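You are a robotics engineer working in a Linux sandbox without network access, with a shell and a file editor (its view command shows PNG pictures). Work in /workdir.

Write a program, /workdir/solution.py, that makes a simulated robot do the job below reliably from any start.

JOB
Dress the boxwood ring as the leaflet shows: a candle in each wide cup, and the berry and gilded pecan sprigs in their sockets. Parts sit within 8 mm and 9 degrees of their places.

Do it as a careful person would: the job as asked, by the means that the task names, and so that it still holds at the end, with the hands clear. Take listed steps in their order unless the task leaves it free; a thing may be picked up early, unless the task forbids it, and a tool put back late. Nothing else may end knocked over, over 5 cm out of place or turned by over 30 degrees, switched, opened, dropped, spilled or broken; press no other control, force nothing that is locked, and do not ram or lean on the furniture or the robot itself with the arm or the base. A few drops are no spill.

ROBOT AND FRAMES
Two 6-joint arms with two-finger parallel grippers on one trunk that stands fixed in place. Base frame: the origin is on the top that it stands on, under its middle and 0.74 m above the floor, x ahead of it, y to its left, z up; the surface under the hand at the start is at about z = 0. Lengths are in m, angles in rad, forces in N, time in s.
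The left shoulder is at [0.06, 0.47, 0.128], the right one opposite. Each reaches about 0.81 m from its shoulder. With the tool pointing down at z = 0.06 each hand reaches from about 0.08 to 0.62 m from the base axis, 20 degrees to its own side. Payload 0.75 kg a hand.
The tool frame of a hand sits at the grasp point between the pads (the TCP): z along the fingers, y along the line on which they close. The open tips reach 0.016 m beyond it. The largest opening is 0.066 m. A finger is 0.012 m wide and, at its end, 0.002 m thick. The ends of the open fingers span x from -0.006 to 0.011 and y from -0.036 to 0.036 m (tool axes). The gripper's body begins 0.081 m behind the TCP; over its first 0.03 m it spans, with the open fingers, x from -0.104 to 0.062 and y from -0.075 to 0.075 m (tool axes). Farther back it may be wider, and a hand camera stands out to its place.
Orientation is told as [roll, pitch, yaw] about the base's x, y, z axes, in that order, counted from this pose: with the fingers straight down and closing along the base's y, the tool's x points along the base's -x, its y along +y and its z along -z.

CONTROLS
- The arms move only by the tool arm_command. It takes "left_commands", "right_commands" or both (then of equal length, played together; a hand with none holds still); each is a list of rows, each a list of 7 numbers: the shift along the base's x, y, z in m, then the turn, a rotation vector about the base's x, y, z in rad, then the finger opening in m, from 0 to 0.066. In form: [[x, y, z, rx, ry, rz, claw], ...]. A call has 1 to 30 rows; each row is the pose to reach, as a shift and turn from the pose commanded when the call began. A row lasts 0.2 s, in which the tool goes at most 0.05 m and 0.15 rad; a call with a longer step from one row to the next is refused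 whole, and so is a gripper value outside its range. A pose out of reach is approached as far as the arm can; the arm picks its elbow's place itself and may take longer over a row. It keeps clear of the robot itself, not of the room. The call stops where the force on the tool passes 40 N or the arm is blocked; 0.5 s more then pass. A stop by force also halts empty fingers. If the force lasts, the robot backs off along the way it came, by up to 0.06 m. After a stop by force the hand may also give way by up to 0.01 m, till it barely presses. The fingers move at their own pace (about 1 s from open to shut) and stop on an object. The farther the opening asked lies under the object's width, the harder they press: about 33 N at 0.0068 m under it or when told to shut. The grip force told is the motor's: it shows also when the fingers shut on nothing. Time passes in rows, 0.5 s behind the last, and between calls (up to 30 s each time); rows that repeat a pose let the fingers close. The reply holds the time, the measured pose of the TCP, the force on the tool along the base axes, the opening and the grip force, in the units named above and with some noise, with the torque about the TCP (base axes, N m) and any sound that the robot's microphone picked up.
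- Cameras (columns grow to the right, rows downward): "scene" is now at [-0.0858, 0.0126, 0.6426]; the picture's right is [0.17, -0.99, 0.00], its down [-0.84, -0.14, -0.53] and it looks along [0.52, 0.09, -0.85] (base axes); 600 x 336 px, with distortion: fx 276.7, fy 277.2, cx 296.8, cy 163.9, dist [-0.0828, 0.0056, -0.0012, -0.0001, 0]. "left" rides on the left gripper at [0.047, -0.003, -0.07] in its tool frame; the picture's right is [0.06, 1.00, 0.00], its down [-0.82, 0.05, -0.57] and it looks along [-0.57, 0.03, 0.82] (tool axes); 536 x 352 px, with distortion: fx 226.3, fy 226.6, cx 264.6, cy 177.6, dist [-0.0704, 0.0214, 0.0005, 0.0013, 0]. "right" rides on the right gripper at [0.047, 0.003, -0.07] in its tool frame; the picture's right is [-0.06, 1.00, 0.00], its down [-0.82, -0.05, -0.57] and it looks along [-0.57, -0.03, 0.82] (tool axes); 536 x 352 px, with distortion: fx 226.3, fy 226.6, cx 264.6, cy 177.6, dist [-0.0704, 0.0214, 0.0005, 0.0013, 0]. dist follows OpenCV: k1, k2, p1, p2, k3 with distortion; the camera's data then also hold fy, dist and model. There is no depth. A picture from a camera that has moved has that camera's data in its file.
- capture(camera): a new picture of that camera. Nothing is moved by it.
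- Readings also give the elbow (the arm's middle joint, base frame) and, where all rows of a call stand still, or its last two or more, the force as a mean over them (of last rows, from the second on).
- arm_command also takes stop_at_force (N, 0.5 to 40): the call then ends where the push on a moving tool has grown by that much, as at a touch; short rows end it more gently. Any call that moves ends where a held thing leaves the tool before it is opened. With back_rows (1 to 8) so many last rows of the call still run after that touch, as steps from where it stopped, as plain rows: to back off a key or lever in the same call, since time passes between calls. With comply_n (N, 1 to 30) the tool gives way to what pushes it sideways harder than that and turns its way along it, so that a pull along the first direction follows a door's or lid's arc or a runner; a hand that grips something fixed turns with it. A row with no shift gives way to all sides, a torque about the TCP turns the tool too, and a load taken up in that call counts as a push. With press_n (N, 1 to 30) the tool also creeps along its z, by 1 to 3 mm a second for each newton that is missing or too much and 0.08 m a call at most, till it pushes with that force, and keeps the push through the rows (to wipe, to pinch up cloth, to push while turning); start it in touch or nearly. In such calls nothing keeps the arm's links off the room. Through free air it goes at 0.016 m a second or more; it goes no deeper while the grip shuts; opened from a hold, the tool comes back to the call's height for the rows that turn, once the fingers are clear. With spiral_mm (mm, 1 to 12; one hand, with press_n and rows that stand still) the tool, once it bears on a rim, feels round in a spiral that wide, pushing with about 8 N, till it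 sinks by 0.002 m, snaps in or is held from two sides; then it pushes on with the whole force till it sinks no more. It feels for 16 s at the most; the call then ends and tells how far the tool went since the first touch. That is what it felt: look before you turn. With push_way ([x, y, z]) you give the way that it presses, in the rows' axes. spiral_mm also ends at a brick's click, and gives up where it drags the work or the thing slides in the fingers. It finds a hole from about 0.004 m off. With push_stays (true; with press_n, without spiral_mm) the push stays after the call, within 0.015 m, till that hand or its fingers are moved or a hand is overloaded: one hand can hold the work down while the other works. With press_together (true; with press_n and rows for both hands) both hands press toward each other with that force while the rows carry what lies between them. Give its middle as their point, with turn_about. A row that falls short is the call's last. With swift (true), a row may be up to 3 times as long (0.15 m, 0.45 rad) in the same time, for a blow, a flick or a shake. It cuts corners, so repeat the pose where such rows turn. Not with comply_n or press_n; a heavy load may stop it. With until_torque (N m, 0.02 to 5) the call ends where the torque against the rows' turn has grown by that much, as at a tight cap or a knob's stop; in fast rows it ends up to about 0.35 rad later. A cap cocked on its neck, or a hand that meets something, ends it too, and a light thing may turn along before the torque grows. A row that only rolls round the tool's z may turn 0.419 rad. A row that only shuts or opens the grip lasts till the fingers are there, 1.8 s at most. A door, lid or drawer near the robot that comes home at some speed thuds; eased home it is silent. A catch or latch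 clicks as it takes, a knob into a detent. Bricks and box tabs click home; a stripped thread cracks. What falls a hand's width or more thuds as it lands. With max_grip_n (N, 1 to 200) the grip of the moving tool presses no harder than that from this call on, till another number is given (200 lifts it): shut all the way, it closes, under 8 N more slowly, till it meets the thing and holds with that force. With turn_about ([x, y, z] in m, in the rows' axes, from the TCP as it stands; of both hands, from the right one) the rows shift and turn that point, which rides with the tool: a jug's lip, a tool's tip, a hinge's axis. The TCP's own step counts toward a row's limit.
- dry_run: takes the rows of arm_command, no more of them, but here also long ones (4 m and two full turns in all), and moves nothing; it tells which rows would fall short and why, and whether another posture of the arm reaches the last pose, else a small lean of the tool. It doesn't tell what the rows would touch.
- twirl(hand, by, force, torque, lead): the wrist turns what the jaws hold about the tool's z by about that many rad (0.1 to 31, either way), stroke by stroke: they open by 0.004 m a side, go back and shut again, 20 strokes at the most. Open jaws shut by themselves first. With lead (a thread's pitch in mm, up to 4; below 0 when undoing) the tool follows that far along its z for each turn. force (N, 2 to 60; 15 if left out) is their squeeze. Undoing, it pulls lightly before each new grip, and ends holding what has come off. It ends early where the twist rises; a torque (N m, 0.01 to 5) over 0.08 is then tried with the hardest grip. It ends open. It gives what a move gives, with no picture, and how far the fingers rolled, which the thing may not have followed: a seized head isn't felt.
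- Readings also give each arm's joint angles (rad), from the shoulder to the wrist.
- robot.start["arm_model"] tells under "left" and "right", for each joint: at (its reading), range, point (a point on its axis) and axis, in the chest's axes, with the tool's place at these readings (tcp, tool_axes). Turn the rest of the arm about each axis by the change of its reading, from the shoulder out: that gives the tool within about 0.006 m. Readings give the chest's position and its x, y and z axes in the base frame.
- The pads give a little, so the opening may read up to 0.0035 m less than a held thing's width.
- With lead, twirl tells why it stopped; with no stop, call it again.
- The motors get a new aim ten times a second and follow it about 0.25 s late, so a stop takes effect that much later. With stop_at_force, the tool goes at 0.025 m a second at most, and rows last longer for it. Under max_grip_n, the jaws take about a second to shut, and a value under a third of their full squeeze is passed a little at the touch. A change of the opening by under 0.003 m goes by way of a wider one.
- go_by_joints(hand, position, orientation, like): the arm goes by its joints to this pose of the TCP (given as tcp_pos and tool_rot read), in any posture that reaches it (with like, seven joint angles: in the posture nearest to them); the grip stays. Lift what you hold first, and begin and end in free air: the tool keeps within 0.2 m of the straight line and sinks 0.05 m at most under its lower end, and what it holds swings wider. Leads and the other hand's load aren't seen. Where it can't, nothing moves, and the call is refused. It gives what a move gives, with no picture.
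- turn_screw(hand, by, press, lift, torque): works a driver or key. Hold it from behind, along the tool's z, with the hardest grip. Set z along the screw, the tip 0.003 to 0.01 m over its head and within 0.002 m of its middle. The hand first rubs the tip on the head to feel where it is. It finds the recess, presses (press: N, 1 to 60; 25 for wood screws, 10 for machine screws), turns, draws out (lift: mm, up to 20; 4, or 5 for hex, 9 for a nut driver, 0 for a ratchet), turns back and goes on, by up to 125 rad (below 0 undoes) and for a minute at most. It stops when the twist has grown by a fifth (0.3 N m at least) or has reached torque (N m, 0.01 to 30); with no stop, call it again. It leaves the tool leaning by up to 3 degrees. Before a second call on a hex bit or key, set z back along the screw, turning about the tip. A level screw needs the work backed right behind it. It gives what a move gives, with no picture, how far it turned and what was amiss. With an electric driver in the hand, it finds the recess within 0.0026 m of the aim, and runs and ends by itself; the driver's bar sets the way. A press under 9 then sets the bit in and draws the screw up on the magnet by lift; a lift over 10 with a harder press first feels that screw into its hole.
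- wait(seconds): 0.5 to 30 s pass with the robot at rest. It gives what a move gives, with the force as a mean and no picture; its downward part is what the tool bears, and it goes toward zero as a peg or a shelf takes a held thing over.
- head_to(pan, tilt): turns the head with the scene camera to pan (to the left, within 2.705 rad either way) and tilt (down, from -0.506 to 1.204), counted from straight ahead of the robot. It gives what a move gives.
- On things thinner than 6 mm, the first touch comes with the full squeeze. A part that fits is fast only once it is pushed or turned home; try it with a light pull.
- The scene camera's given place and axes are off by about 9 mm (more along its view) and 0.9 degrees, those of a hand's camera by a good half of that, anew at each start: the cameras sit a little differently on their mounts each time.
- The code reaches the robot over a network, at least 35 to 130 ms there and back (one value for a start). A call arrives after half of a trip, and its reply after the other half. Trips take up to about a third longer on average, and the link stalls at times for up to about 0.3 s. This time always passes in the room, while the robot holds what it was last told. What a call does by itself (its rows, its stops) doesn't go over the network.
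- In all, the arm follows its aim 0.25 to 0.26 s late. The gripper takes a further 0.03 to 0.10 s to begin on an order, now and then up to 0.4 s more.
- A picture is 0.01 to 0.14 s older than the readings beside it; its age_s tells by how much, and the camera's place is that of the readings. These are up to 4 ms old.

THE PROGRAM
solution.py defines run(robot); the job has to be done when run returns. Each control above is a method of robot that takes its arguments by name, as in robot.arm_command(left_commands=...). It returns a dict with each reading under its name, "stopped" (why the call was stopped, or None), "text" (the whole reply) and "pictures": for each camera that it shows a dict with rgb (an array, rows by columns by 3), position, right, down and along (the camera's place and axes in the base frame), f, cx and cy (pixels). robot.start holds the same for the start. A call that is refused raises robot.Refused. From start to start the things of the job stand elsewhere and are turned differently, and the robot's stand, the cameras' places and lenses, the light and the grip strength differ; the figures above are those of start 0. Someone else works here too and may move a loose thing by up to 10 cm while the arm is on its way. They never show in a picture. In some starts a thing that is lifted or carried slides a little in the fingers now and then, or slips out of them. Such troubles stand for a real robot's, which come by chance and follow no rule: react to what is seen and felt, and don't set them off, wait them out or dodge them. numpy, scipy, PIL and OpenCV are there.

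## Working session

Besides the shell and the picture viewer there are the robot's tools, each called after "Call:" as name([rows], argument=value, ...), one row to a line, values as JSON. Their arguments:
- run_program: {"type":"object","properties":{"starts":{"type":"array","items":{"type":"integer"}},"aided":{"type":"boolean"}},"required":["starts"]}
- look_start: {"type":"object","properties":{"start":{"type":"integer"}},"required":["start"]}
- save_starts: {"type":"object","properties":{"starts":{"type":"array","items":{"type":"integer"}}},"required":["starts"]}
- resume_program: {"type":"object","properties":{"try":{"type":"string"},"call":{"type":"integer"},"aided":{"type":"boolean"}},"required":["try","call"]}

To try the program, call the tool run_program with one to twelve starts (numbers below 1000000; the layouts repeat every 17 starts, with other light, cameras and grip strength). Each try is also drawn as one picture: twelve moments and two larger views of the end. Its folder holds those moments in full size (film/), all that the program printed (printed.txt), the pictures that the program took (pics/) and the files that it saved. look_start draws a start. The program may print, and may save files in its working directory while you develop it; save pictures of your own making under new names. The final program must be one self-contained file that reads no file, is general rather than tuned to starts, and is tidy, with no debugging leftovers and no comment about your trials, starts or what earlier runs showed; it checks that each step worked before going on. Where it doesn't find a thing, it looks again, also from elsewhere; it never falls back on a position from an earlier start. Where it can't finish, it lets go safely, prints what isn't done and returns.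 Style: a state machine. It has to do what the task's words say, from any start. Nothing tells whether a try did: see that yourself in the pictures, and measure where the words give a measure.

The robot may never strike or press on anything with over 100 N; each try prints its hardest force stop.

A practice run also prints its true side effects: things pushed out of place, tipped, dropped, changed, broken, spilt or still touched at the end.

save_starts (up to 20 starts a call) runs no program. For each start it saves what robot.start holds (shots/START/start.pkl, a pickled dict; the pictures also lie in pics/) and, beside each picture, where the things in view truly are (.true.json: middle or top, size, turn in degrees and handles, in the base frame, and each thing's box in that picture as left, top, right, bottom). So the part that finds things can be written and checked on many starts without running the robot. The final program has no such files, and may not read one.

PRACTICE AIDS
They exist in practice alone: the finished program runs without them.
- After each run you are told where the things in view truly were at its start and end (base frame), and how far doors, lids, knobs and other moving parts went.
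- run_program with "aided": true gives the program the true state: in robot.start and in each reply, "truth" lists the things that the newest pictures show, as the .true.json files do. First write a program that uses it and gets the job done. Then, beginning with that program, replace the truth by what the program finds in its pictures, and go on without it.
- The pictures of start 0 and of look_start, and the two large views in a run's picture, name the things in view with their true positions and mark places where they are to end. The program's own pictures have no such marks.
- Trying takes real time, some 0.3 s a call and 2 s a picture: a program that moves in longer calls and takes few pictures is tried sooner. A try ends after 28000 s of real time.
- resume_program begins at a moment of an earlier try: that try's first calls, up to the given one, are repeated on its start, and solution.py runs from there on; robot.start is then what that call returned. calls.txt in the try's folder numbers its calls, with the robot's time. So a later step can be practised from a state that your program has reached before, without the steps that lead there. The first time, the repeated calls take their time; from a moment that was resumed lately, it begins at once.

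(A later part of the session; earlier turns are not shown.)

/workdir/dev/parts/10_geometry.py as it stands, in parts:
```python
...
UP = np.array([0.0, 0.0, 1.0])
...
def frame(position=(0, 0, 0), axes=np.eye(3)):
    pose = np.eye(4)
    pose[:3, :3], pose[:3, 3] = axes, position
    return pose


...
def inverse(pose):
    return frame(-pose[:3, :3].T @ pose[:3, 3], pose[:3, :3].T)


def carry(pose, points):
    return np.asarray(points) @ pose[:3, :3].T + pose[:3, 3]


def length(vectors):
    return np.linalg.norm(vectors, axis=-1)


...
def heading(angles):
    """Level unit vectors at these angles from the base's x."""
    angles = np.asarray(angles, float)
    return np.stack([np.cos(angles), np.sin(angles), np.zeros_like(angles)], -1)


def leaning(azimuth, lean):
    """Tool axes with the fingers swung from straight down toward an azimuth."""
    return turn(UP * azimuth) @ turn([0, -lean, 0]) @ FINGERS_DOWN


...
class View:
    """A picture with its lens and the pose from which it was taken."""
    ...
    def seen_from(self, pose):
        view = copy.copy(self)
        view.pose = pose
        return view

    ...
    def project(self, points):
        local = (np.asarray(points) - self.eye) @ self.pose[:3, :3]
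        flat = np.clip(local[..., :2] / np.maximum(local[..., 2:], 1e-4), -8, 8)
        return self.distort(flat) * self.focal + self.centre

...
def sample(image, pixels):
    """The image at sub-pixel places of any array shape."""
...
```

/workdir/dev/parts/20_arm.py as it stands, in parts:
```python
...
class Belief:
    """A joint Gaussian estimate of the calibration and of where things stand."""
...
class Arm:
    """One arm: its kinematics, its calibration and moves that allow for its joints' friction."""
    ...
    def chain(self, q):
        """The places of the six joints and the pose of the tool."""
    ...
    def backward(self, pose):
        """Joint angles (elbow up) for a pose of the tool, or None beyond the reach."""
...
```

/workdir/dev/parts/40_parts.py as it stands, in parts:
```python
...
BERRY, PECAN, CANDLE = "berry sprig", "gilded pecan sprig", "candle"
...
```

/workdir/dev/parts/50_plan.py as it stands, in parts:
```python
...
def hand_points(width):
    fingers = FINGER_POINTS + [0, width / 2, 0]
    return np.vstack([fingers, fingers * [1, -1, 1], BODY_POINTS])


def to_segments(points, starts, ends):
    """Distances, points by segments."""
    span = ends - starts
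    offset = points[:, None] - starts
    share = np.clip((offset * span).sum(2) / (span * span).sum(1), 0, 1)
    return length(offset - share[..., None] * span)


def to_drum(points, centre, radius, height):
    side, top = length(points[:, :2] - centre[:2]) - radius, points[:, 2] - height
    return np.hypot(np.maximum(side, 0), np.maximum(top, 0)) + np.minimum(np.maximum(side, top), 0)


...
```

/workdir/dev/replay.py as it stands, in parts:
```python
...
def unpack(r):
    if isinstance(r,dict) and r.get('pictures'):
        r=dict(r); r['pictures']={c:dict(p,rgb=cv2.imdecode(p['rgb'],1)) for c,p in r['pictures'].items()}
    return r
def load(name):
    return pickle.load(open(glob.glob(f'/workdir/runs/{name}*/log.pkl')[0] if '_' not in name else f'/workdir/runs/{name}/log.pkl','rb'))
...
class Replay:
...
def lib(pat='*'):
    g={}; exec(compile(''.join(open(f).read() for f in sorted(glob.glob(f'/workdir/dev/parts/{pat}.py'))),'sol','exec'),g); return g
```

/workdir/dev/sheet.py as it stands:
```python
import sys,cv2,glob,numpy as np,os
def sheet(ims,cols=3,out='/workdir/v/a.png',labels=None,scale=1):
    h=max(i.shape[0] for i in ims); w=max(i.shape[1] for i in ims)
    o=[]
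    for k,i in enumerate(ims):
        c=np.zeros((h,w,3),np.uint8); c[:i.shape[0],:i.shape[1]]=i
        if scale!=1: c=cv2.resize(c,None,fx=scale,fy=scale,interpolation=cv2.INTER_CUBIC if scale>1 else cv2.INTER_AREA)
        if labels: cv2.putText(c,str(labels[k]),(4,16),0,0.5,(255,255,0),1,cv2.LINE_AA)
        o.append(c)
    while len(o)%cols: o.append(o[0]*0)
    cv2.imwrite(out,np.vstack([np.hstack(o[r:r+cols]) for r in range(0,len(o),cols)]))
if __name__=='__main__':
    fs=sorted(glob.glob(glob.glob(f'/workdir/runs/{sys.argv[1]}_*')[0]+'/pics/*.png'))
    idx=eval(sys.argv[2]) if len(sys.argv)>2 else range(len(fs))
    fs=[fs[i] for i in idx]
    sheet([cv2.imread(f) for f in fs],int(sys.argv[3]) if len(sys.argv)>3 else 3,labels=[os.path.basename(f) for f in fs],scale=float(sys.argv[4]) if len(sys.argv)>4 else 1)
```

Call:
run_program(starts=[10], aided=true)

```text
start 10: the program ran to its end; ended at 13 s after 162 calls; force stops 0; side effects: none; picture: runs/012_start10/film.png
truly, at the start (base frame, m): boxwood ring middle [0.195, 0.009, 0.023], turned -91.0 degrees; berry sprig middle [0.112, -0.204, 0.046], turned -87.0 degrees; berry sprig middle [0.116, -0.278, 0.046], turned -87.0 degrees; berry sprig middle [0.12, -0.352, 0.046], turned -87.0 degrees; gilded pecan sprig middle [0.186, -0.2, 0.046], turned -87.0 degrees; gilded pecan sprig middle [0.19, -0.274, 0.046], turned -87.0 degrees; gilded pecan sprig middle [0.194, -0.348, 0.046], turned -87.0 degrees; short candle middle [0.132, 0.365, 0.055], turned -81.0 degrees; short candle middle [0.143, 0.298, 0.055], turned -81.0 degrees; short candle middle [0.154, 0.231, 0.055], turned -81.0 degrees; candle ring leaflet middle [0.461, -0.065, 0.133], turned -84.0 degrees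; sprig block middle [0.153, -0.276, 0.013], turned -87.0 degrees; candle block middle [0.143, 0.298, 0.013], turned -81.0 degrees
truly, at the end (base frame, m): boxwood ring middle [0.195, 0.009, 0.023], turned -91.0 degrees; berry sprig middle [0.112, -0.204, 0.046], turned -87.0 degrees; berry sprig middle [0.116, -0.278, 0.046], turned -87.0 degrees; berry sprig middle [0.12, -0.352, 0.046], turned -87.0 degrees; gilded pecan sprig middle [0.186, -0.2, 0.046], turned -87.0 degrees; gilded pecan sprig middle [0.19, -0.274, 0.046], turned -87.0 degrees; gilded pecan sprig middle [0.194, -0.348, 0.046], turned -87.0 degrees; short candle middle [0.132, 0.365, 0.055], turned -81.0 degrees; short candle middle [0.143, 0.298, 0.055], turned -81.0 degrees; short candle middle [0.154, 0.231, 0.055], turned -81.0 degrees; candle block middle [0.143, 0.298, 0.013], turned -81.0 degrees; sprig block middle [0.153, -0.276, 0.013], turned -87.0 degrees; candle ring leaflet middle [0.461, -0.065, 0.133], turned -84.0 degrees
right hand would fall short: row 20, 21, 22, 23, 24, 25, 26, 27 (row 20: the arm would meet the robot's body; short by 0.009 m and 0.0 rad; no clear posture reaches the last pose from here)
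```

```bash
cd /workdir/dev; cat > probe_an.py <<'E'
import re
from replay import *
g=lib(); globals().update(g)
np.set_printoptions(precision=3,suppress=True,linewidth=170)
R=Replay('012_start10'); B=Belief(); A={s:Arm(R,s,B) for s in('left','right')}
D=pickle.load(open('/workdir/runs/012_start10/probe.pkl','rb'))
import collections
tab=collections.defaultdict(list)
for side,sw,lean,da,P,t in D:
    m=re.search(r'\(row (\d+): (.*?); short by ([\d.]+) m',t)
    if not m: tab[side,sw,lean].append('   ok  ' if 'short' not in t else '   ?   '); continue
    row=int(m.group(1)); r=0.3-0.01*(row-4)+float(m.group(3))
    k={'the arm would meet the robot\'s body':'B'}.get(m.group(2),m.group(2))
    if k!='B': print(k); k='x'
    tab[side,sw,lean].append(f' {r:.3f}{k}')
for k,v in tab.items(): print(k,''.join(v))
E
python3 probe_an.py | sort | uniq -c
```

```text
      1 ('left', 0.7, 0.35)  0.317x 0.150B 0.161B 0.166B 0.166B 0.146B 0.128B 0.151B 0.167B 0.164B 0.160B 0.146B 0.128B
      1 ('left', 0.7, 0.52)  0.317x 0.149B 0.160B 0.168B 0.171B 0.152B 0.147B 0.156B 0.171B 0.165B 0.158B 0.146B 0.131B
      1 ('left', 0.7, 0.7)  0.316x 0.151B 0.158B 0.170B 0.179B 0.160B 0.168B 0.166B 0.177B 0.166B 0.156B 0.148B 0.132B
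      1 ('left', 1.3, 0.35)  0.317x 0.323x 0.329x 0.154B 0.156B 0.148B 0.125B 0.147B 0.154B 0.155B 0.148B 0.142B 0.126B
      1 ('left', 1.3, 0.52)  0.317x 0.323x 0.328x 0.157B 0.160B 0.155B 0.149B 0.152B 0.158B 0.159B 0.148B 0.140B 0.126B
      1 ('left', 1.3, 0.7)  0.317x 0.322x 0.327x 0.162B 0.165B 0.165B 0.169B 0.167B 0.168B 0.162B 0.148B 0.137B 0.128B
      1 ('right', 0.7, 0.35)  0.130B 0.149B 0.161B 0.165B 0.167B 0.151B 0.128B 0.146B 0.167B 0.166B 0.161B 0.151B 0.317x
      1 ('right', 0.7, 0.52)  0.133B 0.147B 0.159B 0.165B 0.172B 0.156B 0.148B 0.152B 0.172B 0.168B 0.160B 0.148B 0.317x
      1 ('right', 0.7, 0.7)  0.134B 0.148B 0.158B 0.167B 0.179B 0.167B 0.169B 0.160B 0.179B 0.170B 0.159B 0.150B 0.316x
      1 ('right', 1.3, 0.35)  0.127B 0.144B 0.149B 0.156B 0.155B 0.147B 0.125B 0.148B 0.156B 0.155B 0.329x 0.323x 0.317x
      1 ('right', 1.3, 0.52)  0.127B 0.142B 0.147B 0.160B 0.157B 0.152B 0.151B 0.156B 0.160B 0.159B 0.328x 0.323x 0.317x
      1 ('right', 1.3, 0.7)  0.128B 0.139B 0.147B 0.164B 0.169B 0.168B 0.169B 0.167B 0.165B 0.164B 0.327x 0.322x 0.317x
     24 joint 6 at its end (1 is at the shoulder)
```

```bash
cd /workdir/dev; cat >> probe_an.py <<'E'
print(R.start['arm_model']['left']['range'])
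for side,sw,lean,da,P,t in D:
    m=re.search(r'\(row (\d+): the arm would meet.*?; short by ([\d.]+) m',t)
    if not m or side!='left': continue
    r=0.3-0.01*(int(m.group(1))-4)+float(m.group(2)); a=A[side]; rad=sw*a.sign
    p=frame(a.shoulder*[1,1,0]+heading(rad)*r+UP*0.07,leaning(rad+da,lean))@frame([-0.002,0,-0.005])
    q=a.backward(p); pl,tool=a.chain(q); hp=hand_points(0.05); h=carry(tool,hp)
    corner=pl[1]+0.3*(np.sin(q[1])*heading(q[0]*a.sign)+np.cos(q[1])*UP)
    G=[to_drum(h,a.shoulder,0.075,0.165),to_segments(h,pl[1:2],pl[2:3])[:,0],to_segments(h,pl[1:2],corner[None])[:,0]]
    print(sw,lean,int(round(np.degrees(da))),round(r,3),q,[f'{x.min():.3f} {hp[x.argmin()]}' for x in G[:2]],round(G[2].min(),3))
E
python3 probe_an.py | tail -70 | grep -v "^1.3 0.7\|^1.3 0.35"
```

```text
('left', 1.3, 0.35)  0.317x 0.323x 0.329x 0.154B 0.156B 0.148B 0.125B 0.147B 0.154B 0.155B 0.148B 0.142B 0.126B
('left', 1.3, 0.52)  0.317x 0.323x 0.328x 0.157B 0.160B 0.155B 0.149B 0.152B 0.158B 0.159B 0.148B 0.140B 0.126B
('left', 1.3, 0.7)  0.317x 0.322x 0.327x 0.162B 0.165B 0.165B 0.169B 0.167B 0.168B 0.162B 0.148B 0.137B 0.128B
[[-3.05433, 3.05433], [-1.81514, 1.22173], [0.0, 0.0], [0.03491, 3.10669], [-3.05433, 3.05433], [-1.8326, 2.19911], [-3.05433, 3.05433]]
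0.7 0.35 -135 0.15 [ 0.461 -0.343  2.506  0.187  1.286 -2.676] ['0.024 [-0.106 -0.03  -0.081]', '0.090 [-0.106 -0.03  -0.081]'] 0.097
0.7 0.35 -110 0.161 [ 0.365 -0.376  2.532  0.286  1.225 -2.385] ['0.019 [-0.03  -0.075 -0.081]', '0.098 [-0.03  -0.075 -0.081]'] 0.1
0.7 0.35 -85 0.166 [ 0.298 -0.46   2.594  0.366  1.146 -2.061] ['0.017 [-0.03  -0.075 -0.081]', '0.097 [-0.03  -0.075 -0.081]'] 0.097
0.7 0.35 -60 0.166 [ 0.278 -0.587  2.673  0.403  1.056 -1.67 ] ['-0.006 [ 0.062 -0.075 -0.081]', '0.069 [ 0.062 -0.075 -0.081]'] 0.069
0.7 0.35 -30 0.146 [ 0.325 -0.854  2.789  0.323  1.007 -1.045] ['-0.034 [ 0.062 -0.075 -0.081]', '0.041 [ 0.062 -0.075 -0.081]'] 0.041
0.7 0.35 0 0.128 [ 0.7   -1.066  2.846 -0.     1.012  0.   ] ['-0.033 [ 0.062  0.    -0.081]', '0.032 [ 0.07   0.    -0.095]'] 0.032
0.7 0.35 30 0.151 [ 1.056 -0.827  2.78  -0.323  0.985  1.032] ['-0.030 [ 0.062  0.075 -0.081]', '0.045 [ 0.062  0.075 -0.081]'] 0.045
0.7 0.35 60 0.167 [ 1.119 -0.583  2.67  -0.403  1.053  1.668] ['-0.005 [ 0.062  0.075 -0.081]', '0.070 [ 0.062  0.075 -0.081]'] 0.07
0.7 0.35 85 0.164 [ 1.107 -0.467  2.599 -0.365  1.15   2.064] ['0.015 [-0.03   0.075 -0.081]', '0.095 [-0.03   0.075 -0.081]'] 0.095
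0.7 0.35 110 0.16 [ 1.037 -0.38   2.535 -0.286  1.226  2.386] ['0.018 [-0.03   0.075 -0.081]', '0.097 [-0.03   0.075 -0.081]'] 0.099
0.7 0.35 135 0.146 [ 0.944 -0.357  2.518 -0.185  1.289  2.679] ['0.023 [-0.106  0.03  -0.081]', '0.087 [-0.106  0.03  -0.081]'] 0.094
0.7 0.35 160 0.128 [ 0.821 -0.382  2.537 -0.08   1.329  2.946] ['0.013 [-0.07   0.03  -0.081]', '0.060 [-0.106  0.03  -0.081]'] 0.069
0.7 0.52 -135 0.149 [ 0.389 -0.213  2.449  0.233  1.382 -2.767] ['0.038 [-0.106 -0.03  -0.081]', '0.094 [-0.106 -0.03  -0.081]'] 0.105
0.7 0.52 -110 0.16 [ 0.249 -0.264  2.497  0.366  1.316 -2.537] ['0.028 [-0.03  -0.075 -0.081]', '0.105 [-0.03  -0.075 -0.081]'] 0.108
0.7 0.52 -85 0.168 [ 0.141 -0.365  2.583  0.491  1.221 -2.283] ['0.017 [-0.03  -0.075 -0.081]', '0.096 [-0.03  -0.075 -0.081]'] 0.098
0.7 0.52 -60 0.171 [ 0.079 -0.527  2.694  0.586  1.107 -1.972] ['-0.001 [ 0.062 -0.075 -0.081]', '0.075 [ 0.062 -0.075 -0.081]'] 0.075
0.7 0.52 -30 0.152 [ 0.047 -0.886  2.851  0.562  1.036 -1.434] ['-0.038 [ 0.062 -0.075 -0.081]', '0.036 [ 0.05  -0.075 -0.125]'] 0.038
0.7 0.52 0 0.147 [ 0.7   -1.136  2.907 -0.     0.851  0.   ] ['-0.037 [ 0.07   0.    -0.095]', '0.039 [ 0.07   0.    -0.095]'] 0.039
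0.7 0.52 30 0.156 [ 1.325 -0.866  2.845 -0.565  1.01   1.417] ['-0.035 [ 0.062  0.075 -0.081]', '0.040 [ 0.05   0.075 -0.125]'] 0.041
0.7 0.52 60 0.171 [ 1.321 -0.527  2.694 -0.586  1.107  1.972] ['-0.001 [ 0.062  0.075 -0.081]', '0.075 [ 0.062  0.075 -0.081]'] 0.075
0.7 0.52 85 0.165 [ 1.268 -0.375  2.59  -0.487  1.226  2.289] ['0.014 [-0.03   0.075 -0.081]', '0.093 [-0.03   0.075 -0.081]'] 0.095
0.7 0.52 110 0.158 [ 1.155 -0.27   2.503 -0.364  1.317  2.54 ] ['0.026 [-0.03   0.075 -0.081]', '0.103 [-0.03   0.075 -0.081]'] 0.106
0.7 0.52 135 0.146 [ 1.015 -0.223  2.458 -0.231  1.383  2.77 ] ['0.037 [-0.106  0.03  -0.081]', '0.092 [-0.106  0.03  -0.081]'] 0.102
0.7 0.52 160 0.131 [ 0.851 -0.224  2.459 -0.099  1.419  2.984] ['0.033 [-0.07   0.03  -0.081]', '0.076 [-0.106  0.03  -0.081]'] 0.087
0.7 0.7 -135 0.151 [ 0.338 -0.066  2.382  0.269  1.484 -2.834] ['0.049 [-0.005 -0.027  0.016]', '0.100 [-0.106 -0.03  -0.081]'] 0.115
0.7 0.7 -110 0.158 [ 0.156 -0.137  2.462  0.421  1.412 -2.66 ] ['0.037 [-0.03  -0.075 -0.081]', '0.110 [-0.03  -0.075 -0.081]'] 0.115
0.7 0.7 -85 0.17 [ 0.014 -0.24   2.566  0.584  1.308 -2.469] ['0.021 [-0.03  -0.075 -0.081]', '0.097 [-0.03  -0.075 -0.081]'] 0.1
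0.7 0.7 -60 0.179 [-0.082 -0.407  2.704  0.741  1.176 -2.241] ['0.006 [ 0.062 -0.075 -0.081]', '0.083 [ 0.02  -0.075 -0.081]'] 0.083
0.7 0.7 -30 0.16 [-0.246 -0.831  2.911  0.789  1.126 -1.847] ['-0.037 [ 0.062 -0.075 -0.081]', '0.021 [ 0.05  -0.075 -0.125]'] 0.021
0.7 0.7 0 0.168 [ 0.7   -1.176  2.984 -0.     0.634  0.   ] ['-0.026 [ 0.05   0.    -0.125]', '0.049 [ 0.05   0.    -0.125]'] 0.049
0.7 0.7 30 0.166 [ 1.588 -0.807  2.903 -0.806  1.079  1.821] ['-0.032 [ 0.062  0.075 -0.081]', '0.027 [ 0.05   0.075 -0.125]'] 0.027
0.7 0.7 60 0.177 [ 1.49  -0.413  2.708 -0.736  1.182  2.245] ['0.004 [ 0.062  0.075 -0.081]', '0.081 [ 0.02   0.075 -0.081]'] 0.081
0.7 0.7 85 0.166 [ 1.399 -0.25   2.576 -0.577  1.314  2.477] ['0.017 [-0.03   0.075 -0.081]', '0.093 [-0.03   0.075 -0.081]'] 0.096
0.7 0.7 110 0.156 [ 1.248 -0.142  2.467 -0.419  1.413  2.664] ['0.036 [-0.03   0.075 -0.081]', '0.109 [-0.03   0.075 -0.081]'] 0.113
0.7 0.7 135 0.148 [ 1.067 -0.075  2.392 -0.266  1.484  2.837] ['0.046 [-0.005  0.027  0.016]', '0.098 [-0.106  0.03  -0.081]'] 0.113
0.7 0.7 160 0.132 [ 0.873 -0.071  2.388 -0.113  1.518  3.013] ['0.038 [-0.005  0.027  0.016]', '0.088 [-0.106  0.03  -0.081]'] 0.103
1.3 0.52 -85 0.157 [ 0.708 -0.401  2.61   0.478  1.241 -2.304] ['0.006 [-0.03  -0.075 -0.081]', '0.086 [-0.03  -0.075 -0.081]'] 0.088
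1.3 0.52 -60 0.16 [ 0.633 -0.567  2.718  0.571  1.142 -1.997] ['-0.010 [ 0.062 -0.075 -0.081]', '0.067 [ 0.062 -0.075 -0.081]'] 0.067
1.3 0.52 -30 0.155 [ 0.668 -0.871  2.846  0.564  1.017 -1.421] ['-0.035 [ 0.062 -0.075 -0.081]', '0.039 [ 0.05  -0.075 -0.125]'] 0.041
1.3 0.52 0 0.149 [ 1.3   -1.121  2.905 -0.     0.838  0.   ] ['-0.035 [ 0.07   0.    -0.095]', '0.041 [ 0.07   0.    -0.095]'] 0.041
1.3 0.52 30 0.152 [ 1.953 -0.886  2.851 -0.562  1.036  1.434] ['-0.038 [ 0.062  0.075 -0.081]', '0.036 [ 0.05   0.075 -0.125]'] 0.038
1.3 0.52 60 0.158 [ 1.976 -0.575  2.722 -0.568  1.149  2.002] ['-0.011 [ 0.062  0.075 -0.081]', '0.065 [ 0.062  0.075 -0.081]'] 0.065
1.3 0.52 85 0.159 [ 1.885 -0.395  2.605 -0.48   1.237  2.3  ] ['0.008 [-0.03   0.075 -0.081]', '0.088 [-0.03   0.075 -0.081]'] 0.09
1.3 0.52 110 0.148 [ 1.776 -0.302  2.531 -0.355  1.327  2.555] ['0.017 [-0.03   0.075 -0.081]', '0.095 [-0.03   0.075 -0.081]'] 0.097
1.3 0.52 135 0.14 [ 1.624 -0.242  2.476 -0.227  1.386  2.777] ['0.034 [-0.07   0.03  -0.081]', '0.087 [-0.106  0.03  -0.081]'] 0.097
1.3 0.52 160 0.126 [ 1.454 -0.241  2.475 -0.097  1.42   2.987] ['0.029 [-0.07   0.03  -0.081]', '0.072 [-0.106  0.03  -0.081]'] 0.083
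```

```bash
cd /workdir/dev; cat > wall.py <<'E'
from replay import *
from sheet import sheet
g=lib(); globals().update(g)
ims=[]
for s in range(17):
    st=pickle.load(open(f'/workdir/shots/{s}/start.pkl','rb')); v=View(st['pictures']['scene'])
    x,y=np.mgrid[0.8:-0.2:-0.003,0.8:-0.8:-0.003]
    im=sample(v.rgb,v.project(np.stack([x,y,0*x],-1)))[...,::-1].astype(np.uint8).copy()
    c=int((0.8-0.6)/0.003); im[::4,c]=(0,0,255); ims.append(im)
sheet(ims[:12],3)
E
python3 wall.py
```

```text
(no output)
```

View /workdir/v/a.png

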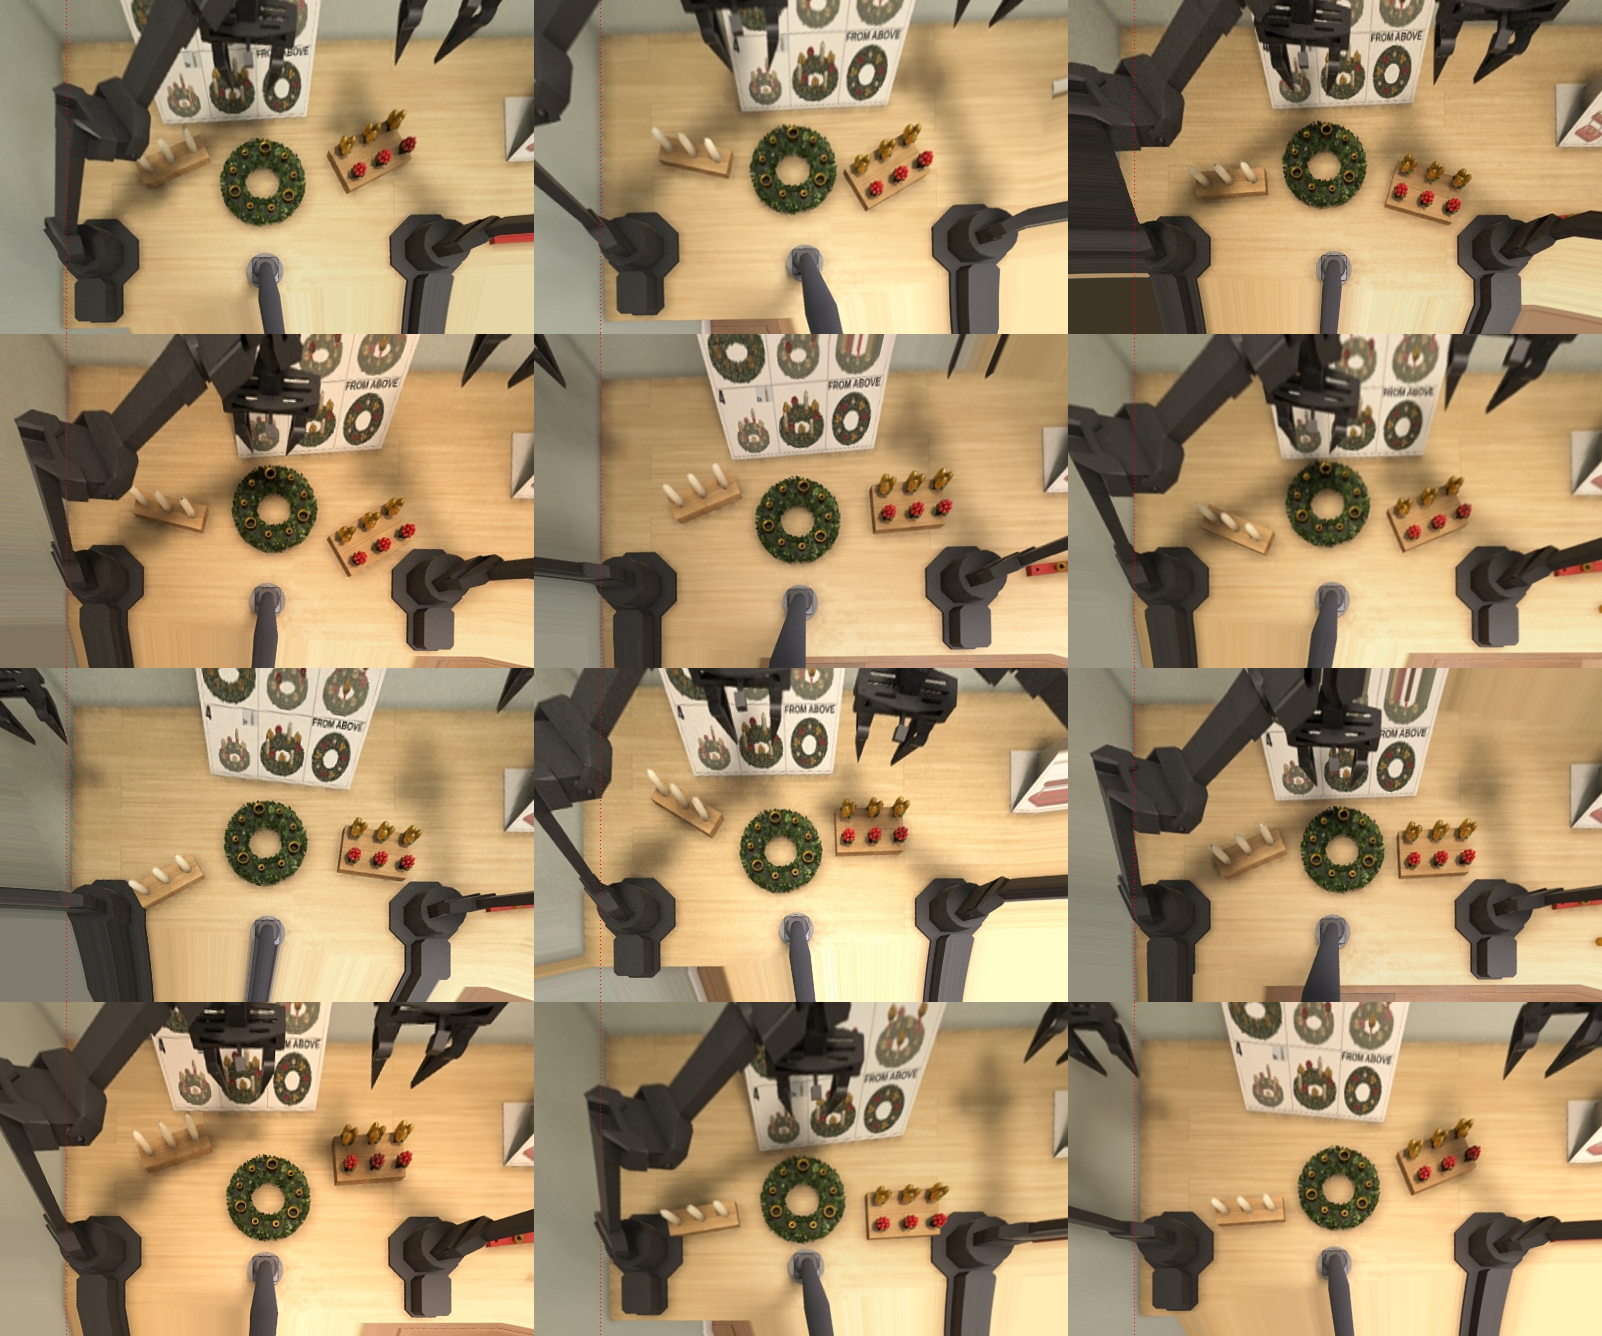

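```bash
cd /workdir/dev; cat > data.py <<'E'
from replay import *
from sheet import sheet
globals().update(lib())
np.set_printoptions(precision=4,suppress=True,linewidth=170)
NAME={'berry sprig':BERRY,'gilded pecan sprig':PECAN,'short candle':CANDLE}
_c={}
def view_of(d):
    if d['run'] not in _c: _c.clear(); _c[d['run']]=load(d['run'])
    return View(unpack(_c[d['run']][d['i']][2])['pictures'][d['side']]).seen_from(d['pose'])
V=pickle.load(open('/workdir/dev/views.pkl','rb'))
def held(d):
    if d['claw']>0.001 or d['width']<0.01: return None
    T=[t for t in d['truth'] if t['name'] in NAME]
    t=min(T,key=lambda t:length(np.array(t['centre'])-d['tool'][:3,3])); return t
def crop(rgb,c,w,h,s,pts=(),cols=((0,255,255),(255,0,255),(0,255,0))):
    M=np.array([[s,0,-(c[0]-w/2)*s],[0,s,-(c[1]-h/2)*s]],float)
    if rgb.ndim==2: rgb=np.dstack([rgb]*3)
    im=cv2.warpAffine(np.clip(rgb[...,::-1],0,255).astype(np.uint8),M,(int(w*s),int(h*s)),flags=cv2.INTER_CUBIC)
    for P,col in zip(pts,cols):
        for p in np.reshape(P,(-1,2)): cv2.circle(im,tuple(np.round((M@[*p,1])*8).astype(int).tolist()),10,col,-1,cv2.LINE_AA,3)
    return im
E
cat > t2.py <<'E'
from data import *
ims=[];lab=[]
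for k,d in enumerate(V):
    t=held(d)
    if t and held(V[k-1]) and not held(V[k-2]):
        if t['name']=='short candle':
            ims.append(crop(view_of(d).rgb,(275,135),100,240,2.2)); lab.append(f"{d['run'][9:]} {d['i']} {t['tilt']}")
sheet(ims,8,labels=lab)
ims=[];lab=[]
for k,d in enumerate(V):
    t=held(d)
    if t and held(V[k-1]) and not held(V[k-2]):
        if t['name']!='short candle':
            ims.append(crop(view_of(d).rgb,(255,125),130,200,1.4)); lab.append(f"{d['run'][9:]} {d['i']} {t['tilt']}")
sheet(ims,10,labels=lab,out='/workdir/v/b.png')
E
python3 t2.py
```

```text
(no output)
```

View /workdir/v/a.png

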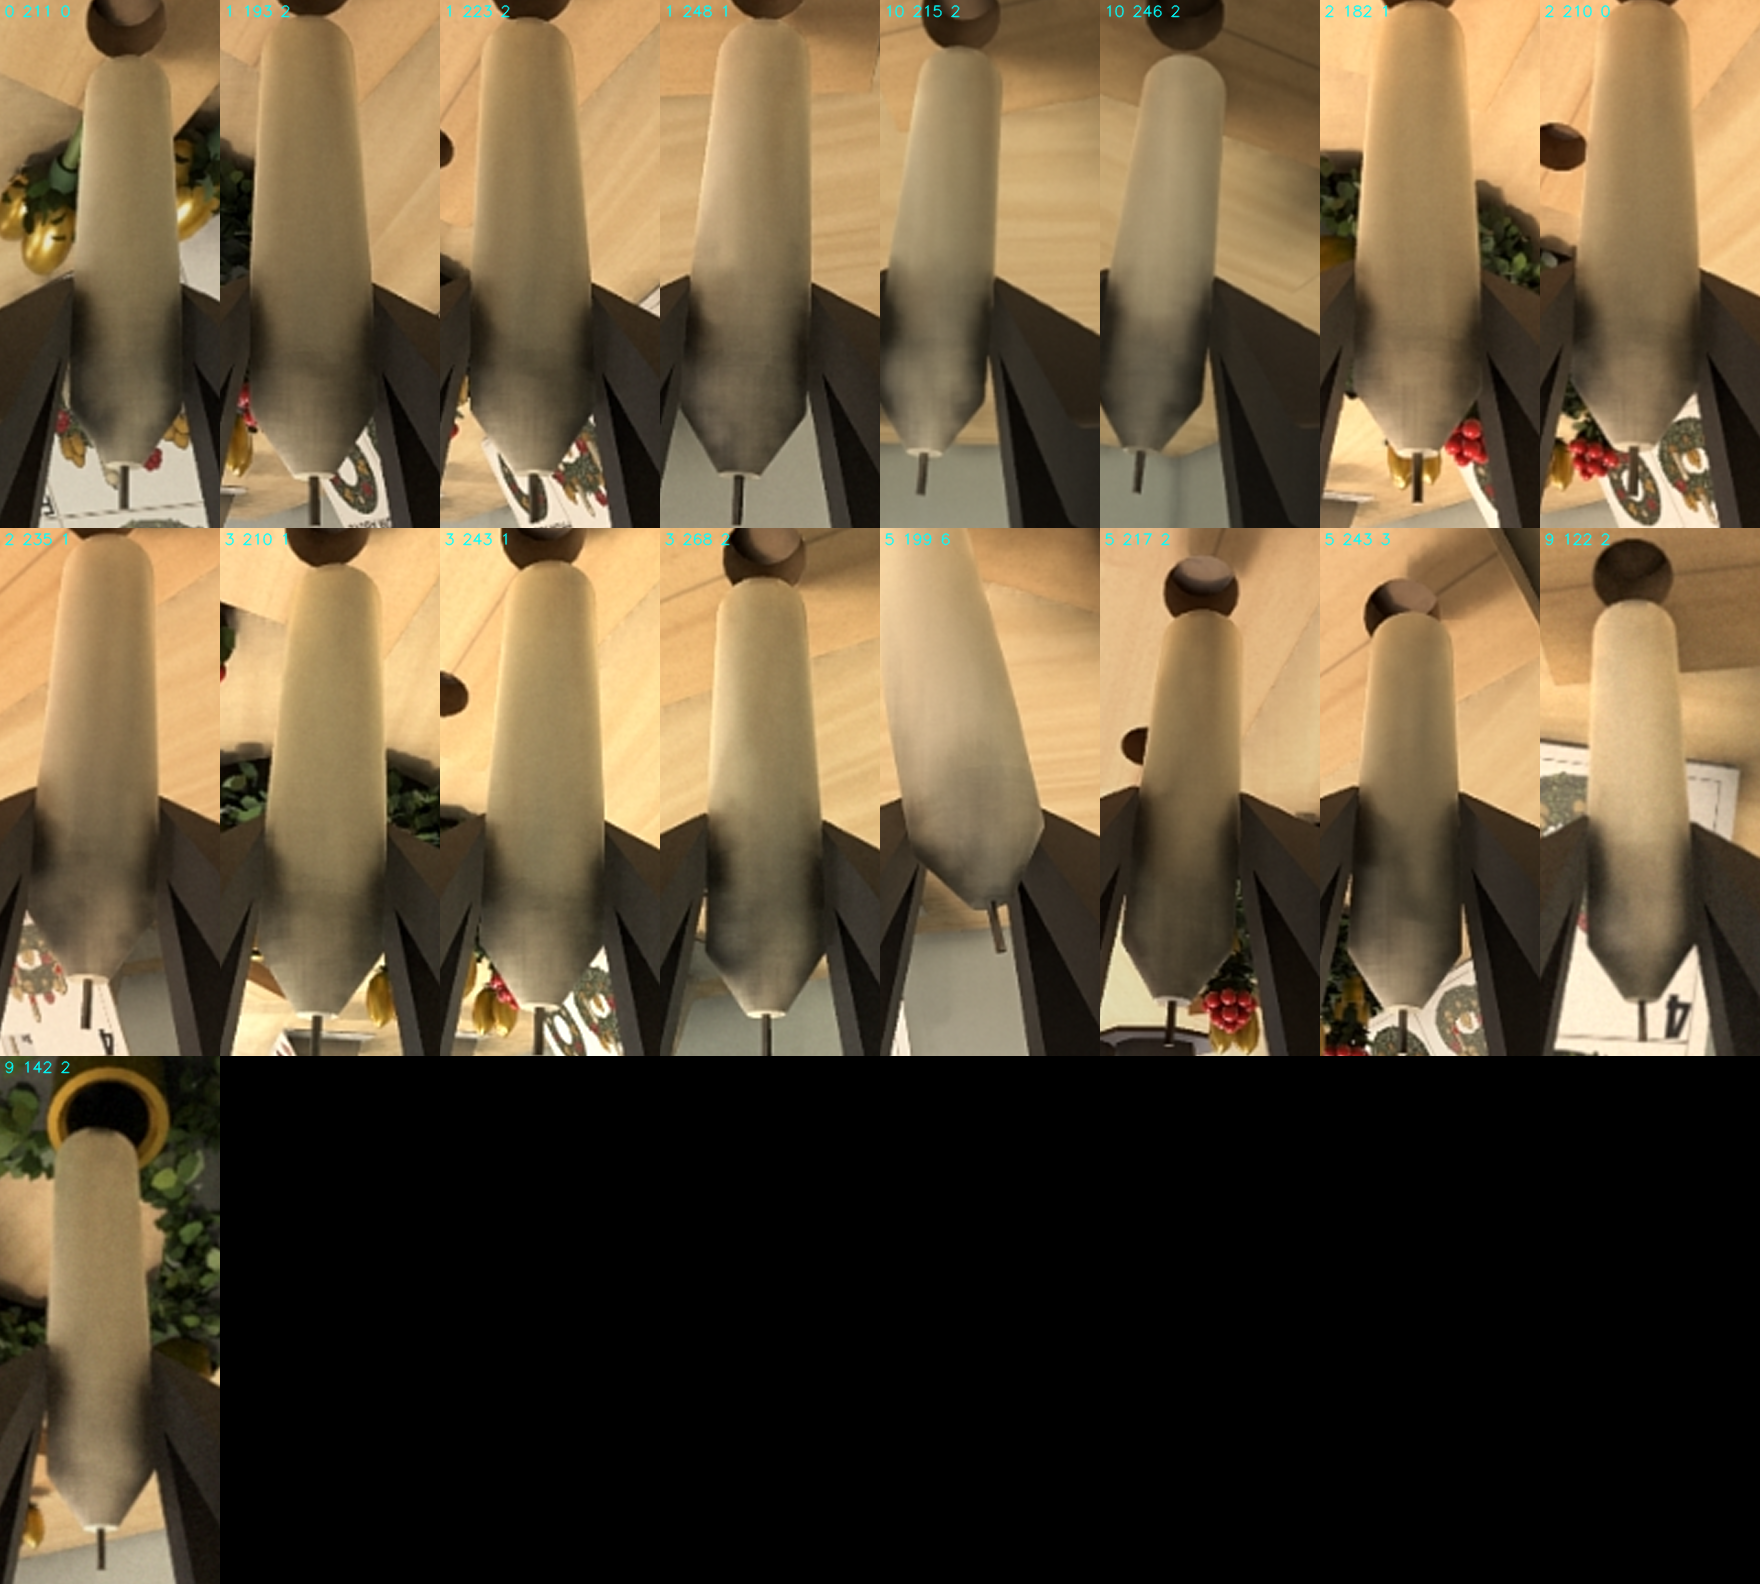

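View /workdir/v/b.png

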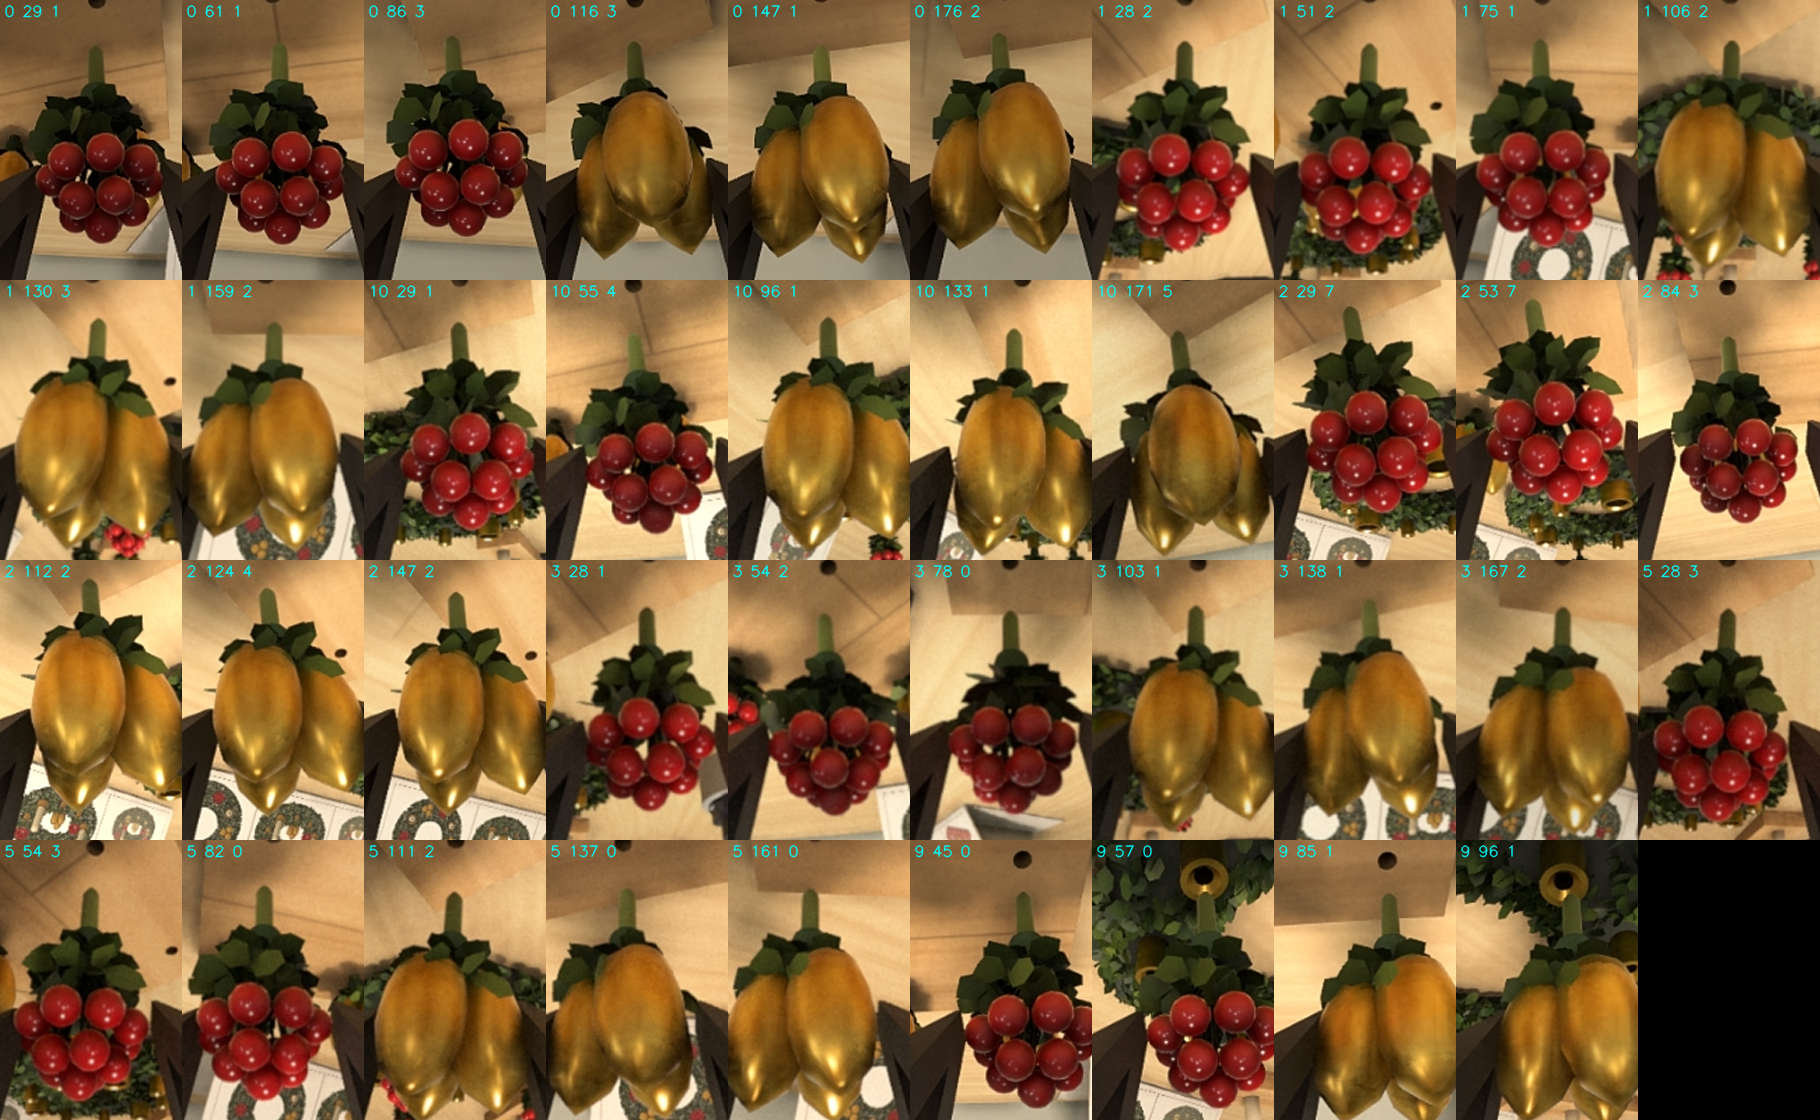

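```bash
cd /workdir/dev; cat > t3.py <<'E'
from data import *
for k,d in enumerate(V):
    t=held(d)
    if t and not held(V[k-1]):
        seq=[]; j=k
        while j<len(V) and held(V[j]): seq.append(V[j]); j+=1
        if len(seq)<2: continue
        vs=[view_of(x) for x in seq]; c=vs[1].project(seq[1]['tool'][:3,3]).astype(int)
        s=''
        ref=vs[1].rgb[c[1]-40:c[1]+25,c[0]-28:c[0]+28]
        for v,x in zip(vs,seq):
            m=cv2.matchTemplate(v.rgb[c[1]-60:c[1]+45,c[0]-48:c[0]+48],ref,cv2.TM_CCOEFF_NORMED); p=np.array(np.unravel_index(m.argmax(),m.shape))-20
            s+=f' {p[1]},{p[0]}({m.max():.2f})'
        print(d['run'][9:],d['i'],t['name'][0],s,(carry(inverse(seq[1]['tool']),held(seq[1])['centre'])*1e3).round())
E
python3 t3.py
```

```text
0 27 b  0,0(0.81) 0,0(1.00) 0,0(0.87) 0,0(0.89) 0,-1(0.85) [11.  0. 23.]
0 59 b  0,0(0.83) 0,0(1.00) 0,0(0.90) 0,0(0.91) 0,-1(0.86) [11. -0. 21.]
0 84 b  0,0(0.82) 0,0(1.00) 0,0(0.81) 0,0(0.65) 1,3(0.51) [12. -0. 22.]
0 114 g  0,0(0.97) 0,0(1.00) 0,-1(0.88) 0,0(0.82) 2,5(0.56) [13.  2. 21.]
0 145 g  0,0(0.98) 0,0(1.00) 6,-5(0.71) 6,-5(0.71) 5,4(0.70) [11.  1. 22.]
0 174 g  0,0(0.97) 0,0(1.00) 1,-2(0.72) 1,-2(0.74) 2,1(0.70) [13.  1. 22.]
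0 209 s  0,0(0.89) 0,0(1.00) 0,-6(0.87) 0,-2(0.89) 0,0(0.89) [13. -1. 26.]
1 26 b  0,0(0.83) 0,0(1.00) 0,-2(0.66) 0,-2(0.65) 0,-1(0.62) [11.  0. 22.]
1 49 b  0,0(0.97) 0,0(1.00) 0,-2(0.70) 0,-2(0.71) 0,0(0.58) [11. -0. 21.]
1 73 b  0,0(0.71) 0,0(1.00) 0,0(0.87) 0,0(0.90) 0,1(0.80) [13.  0. 22.]
1 104 g  0,0(0.95) 0,0(1.00) 1,-1(0.74) 1,-1(0.72) 2,-2(0.66) [12. -1. 22.]
1 128 g  0,0(0.98) 0,0(1.00) -1,-1(0.86) -1,-1(0.86) -1,1(0.88) [12. -0. 21.]
1 157 g  0,-1(0.89) 0,0(1.00) 3,-4(0.81) 2,-1(0.84) 1,0(0.85) [12.  2. 22.]
1 191 s  0,-1(0.96) 0,0(1.00) 2,-1(0.86) 2,-1(0.82) 0,0(0.83) [12.  0. 24.]
1 221 s  1,0(0.84) 0,0(1.00) 2,-2(0.76) 1,0(0.80) 0,-4(0.69) [12.  0. 25.]
1 246 s  -1,0(0.98) 0,0(1.00) 0,-1(0.92) 1,0(0.92) 1,-4(0.89) [13. -2. 24.]
10 27 b  0,0(0.92) 0,0(1.00) 0,-1(0.37) 0,-1(0.37) 0,-1(0.36) [13. -1. 22.]
10 53 b  0,1(0.79) 0,0(1.00) 0,0(0.85) 0,0(0.89) -1,8(0.54) [12.  2. 22.]
10 94 g  0,0(0.85) 0,0(1.00) 0,-4(0.73) 0,-4(0.74) 1,-5(0.75) [14. -1. 21.]
10 131 g  0,0(0.93) 0,0(1.00) 0,-2(0.63) 0,0(0.60) 1,-2(0.59) [12. -2. 21.]
10 169 g  0,0(0.94) 0,0(1.00) 0,1(0.54) 0,1(0.54) -2,8(0.52) [11.  2. 22.]
10 213 s  0,0(0.99) 0,0(1.00) 0,0(0.91) 0,0(0.88) 0,-6(0.80) [14. -2. 25.]
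10 244 s  0,0(0.99) 0,0(1.00) 0,-5(0.80) 0,-5(0.75) -1,-8(0.66) [13. -2. 26.]
2 27 b  0,0(0.92) 0,0(1.00) 0,-1(0.53) 0,-1(0.53) 0,5(0.40) [12.  3. 22.]
2 51 b  0,0(0.65) 0,0(1.00) 0,-1(0.50) 0,-1(0.51) 0,9(0.46) [12.  3. 21.]
2 82 b  -1,-2(0.78) 0,0(1.00) 0,4(0.78) 0,4(0.77) 0,4(0.79) [10.  2. 22.]
2 110 g  0,0(0.80) 0,0(1.00) [15.  2. 21.]
2 122 g  0,0(0.98) 0,0(1.00) 0,0(0.85) 0,0(0.85) 1,1(0.73) [12.  0. 21.]
2 145 g  0,0(0.99) 0,0(1.00) 0,-1(0.77) 0,-1(0.78) 0,-3(0.70) [12.  1. 21.]
2 180 s  0,0(0.98) 0,0(1.00) 1,-2(0.88) 0,-4(0.89) 0,-3(0.83) [15.  1. 24.]
2 208 s  0,0(0.97) 0,0(1.00) 1,-2(0.90) 1,-4(0.89) 0,-3(0.89) [15.  1. 24.]
2 233 s  0,-1(0.97) 0,0(1.00) 0,-3(0.84) 1,-5(0.83) -1,-5(0.87) [14.  1. 24.]
3 26 b  0,0(0.99) 0,0(1.00) 0,0(0.87) 0,0(0.87) 0,0(0.84) [11. -1. 21.]
3 52 b  0,0(0.97) 0,0(1.00) 0,0(0.87) 0,0(0.87) 0,9(0.68) [11.  0. 21.]
3 76 b  0,0(0.98) 0,0(1.00) 0,0(0.80) 0,0(0.78) 0,6(0.49) [12.  1. 21.]
3 101 g  0,0(0.86) 0,0(1.00) -1,0(0.72) -1,0(0.71) -2,-2(0.69) [11. -1. 21.]
3 136 g  0,0(0.96) 0,0(1.00) 1,-7(0.72) 1,-7(0.71) 2,-6(0.68) [13.  1. 22.]
3 165 g  0,0(0.99) 0,0(1.00) 1,-1(0.86) 1,-1(0.88) 1,0(0.88) [10.  0. 20.]
3 208 s  0,2(0.98) 0,0(1.00) 1,-4(0.78) 1,-2(0.76) 1,-2(0.73) [13. -1. 23.]
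3 241 s  0,0(0.98) 0,0(1.00) 0,-3(0.91) 0,-3(0.90) 1,-3(0.87) [15. -0. 24.]
3 266 s  0,0(0.95) 0,0(1.00) [12. -1. 24.]
5 26 b  0,0(0.92) 0,0(1.00) 0,-2(0.65) 0,-2(0.63) 0,-1(0.55) [12. -2. 21.]
5 52 b  0,0(0.94) 0,0(1.00) -1,-1(0.79) -1,-1(0.79) 0,1(0.63) [13. -2. 21.]
5 80 b  0,0(0.87) 0,0(1.00) 0,0(0.82) 0,0(0.77) 0,0(0.72) [12. -3. 21.]
5 109 g  0,0(0.90) 0,0(1.00) -1,-2(0.77) -1,-2(0.77) -1,1(0.75) [12. -1. 22.]
5 135 g  0,0(0.81) 0,0(1.00) 3,-1(0.66) 3,-1(0.67) 3,-1(0.65) [11. -0. 22.]
5 159 g  0,0(0.99) 0,0(1.00) 3,-5(0.81) 3,-4(0.81) 1,-2(0.79) [11. -2. 22.]
5 197 s  0,-1(0.78) 0,0(1.00) -1,-15(0.68) [14.  4. 23.]
5 215 s  0,0(0.89) 0,0(1.00) 1,-7(0.76) -1,-9(0.81) 0,-12(0.79) [17. -1. 24.]
5 241 s  0,0(0.94) 0,0(1.00) [15.  2. 25.]
9 43 b  0,0(0.93) 0,0(1.00) 0,0(0.95) 0,0(0.85) [12.  1. 23.]
9 55 b  0,0(0.92) 0,0(1.00) [11.  0. 24.]
9 83 g  0,0(0.97) 0,0(1.00) 0,0(0.97) 0,0(0.89) [11.  0. 22.]
9 94 g  0,0(1.00) 0,0(1.00) [11.  1. 23.]
9 120 s  0,-1(0.96) 0,0(1.00) 0,1(0.95) 0,0(0.84) [15.  1. 27.]
9 136 s  0,-2(0.95) 0,0(1.00) [12. -2. 27.]
```

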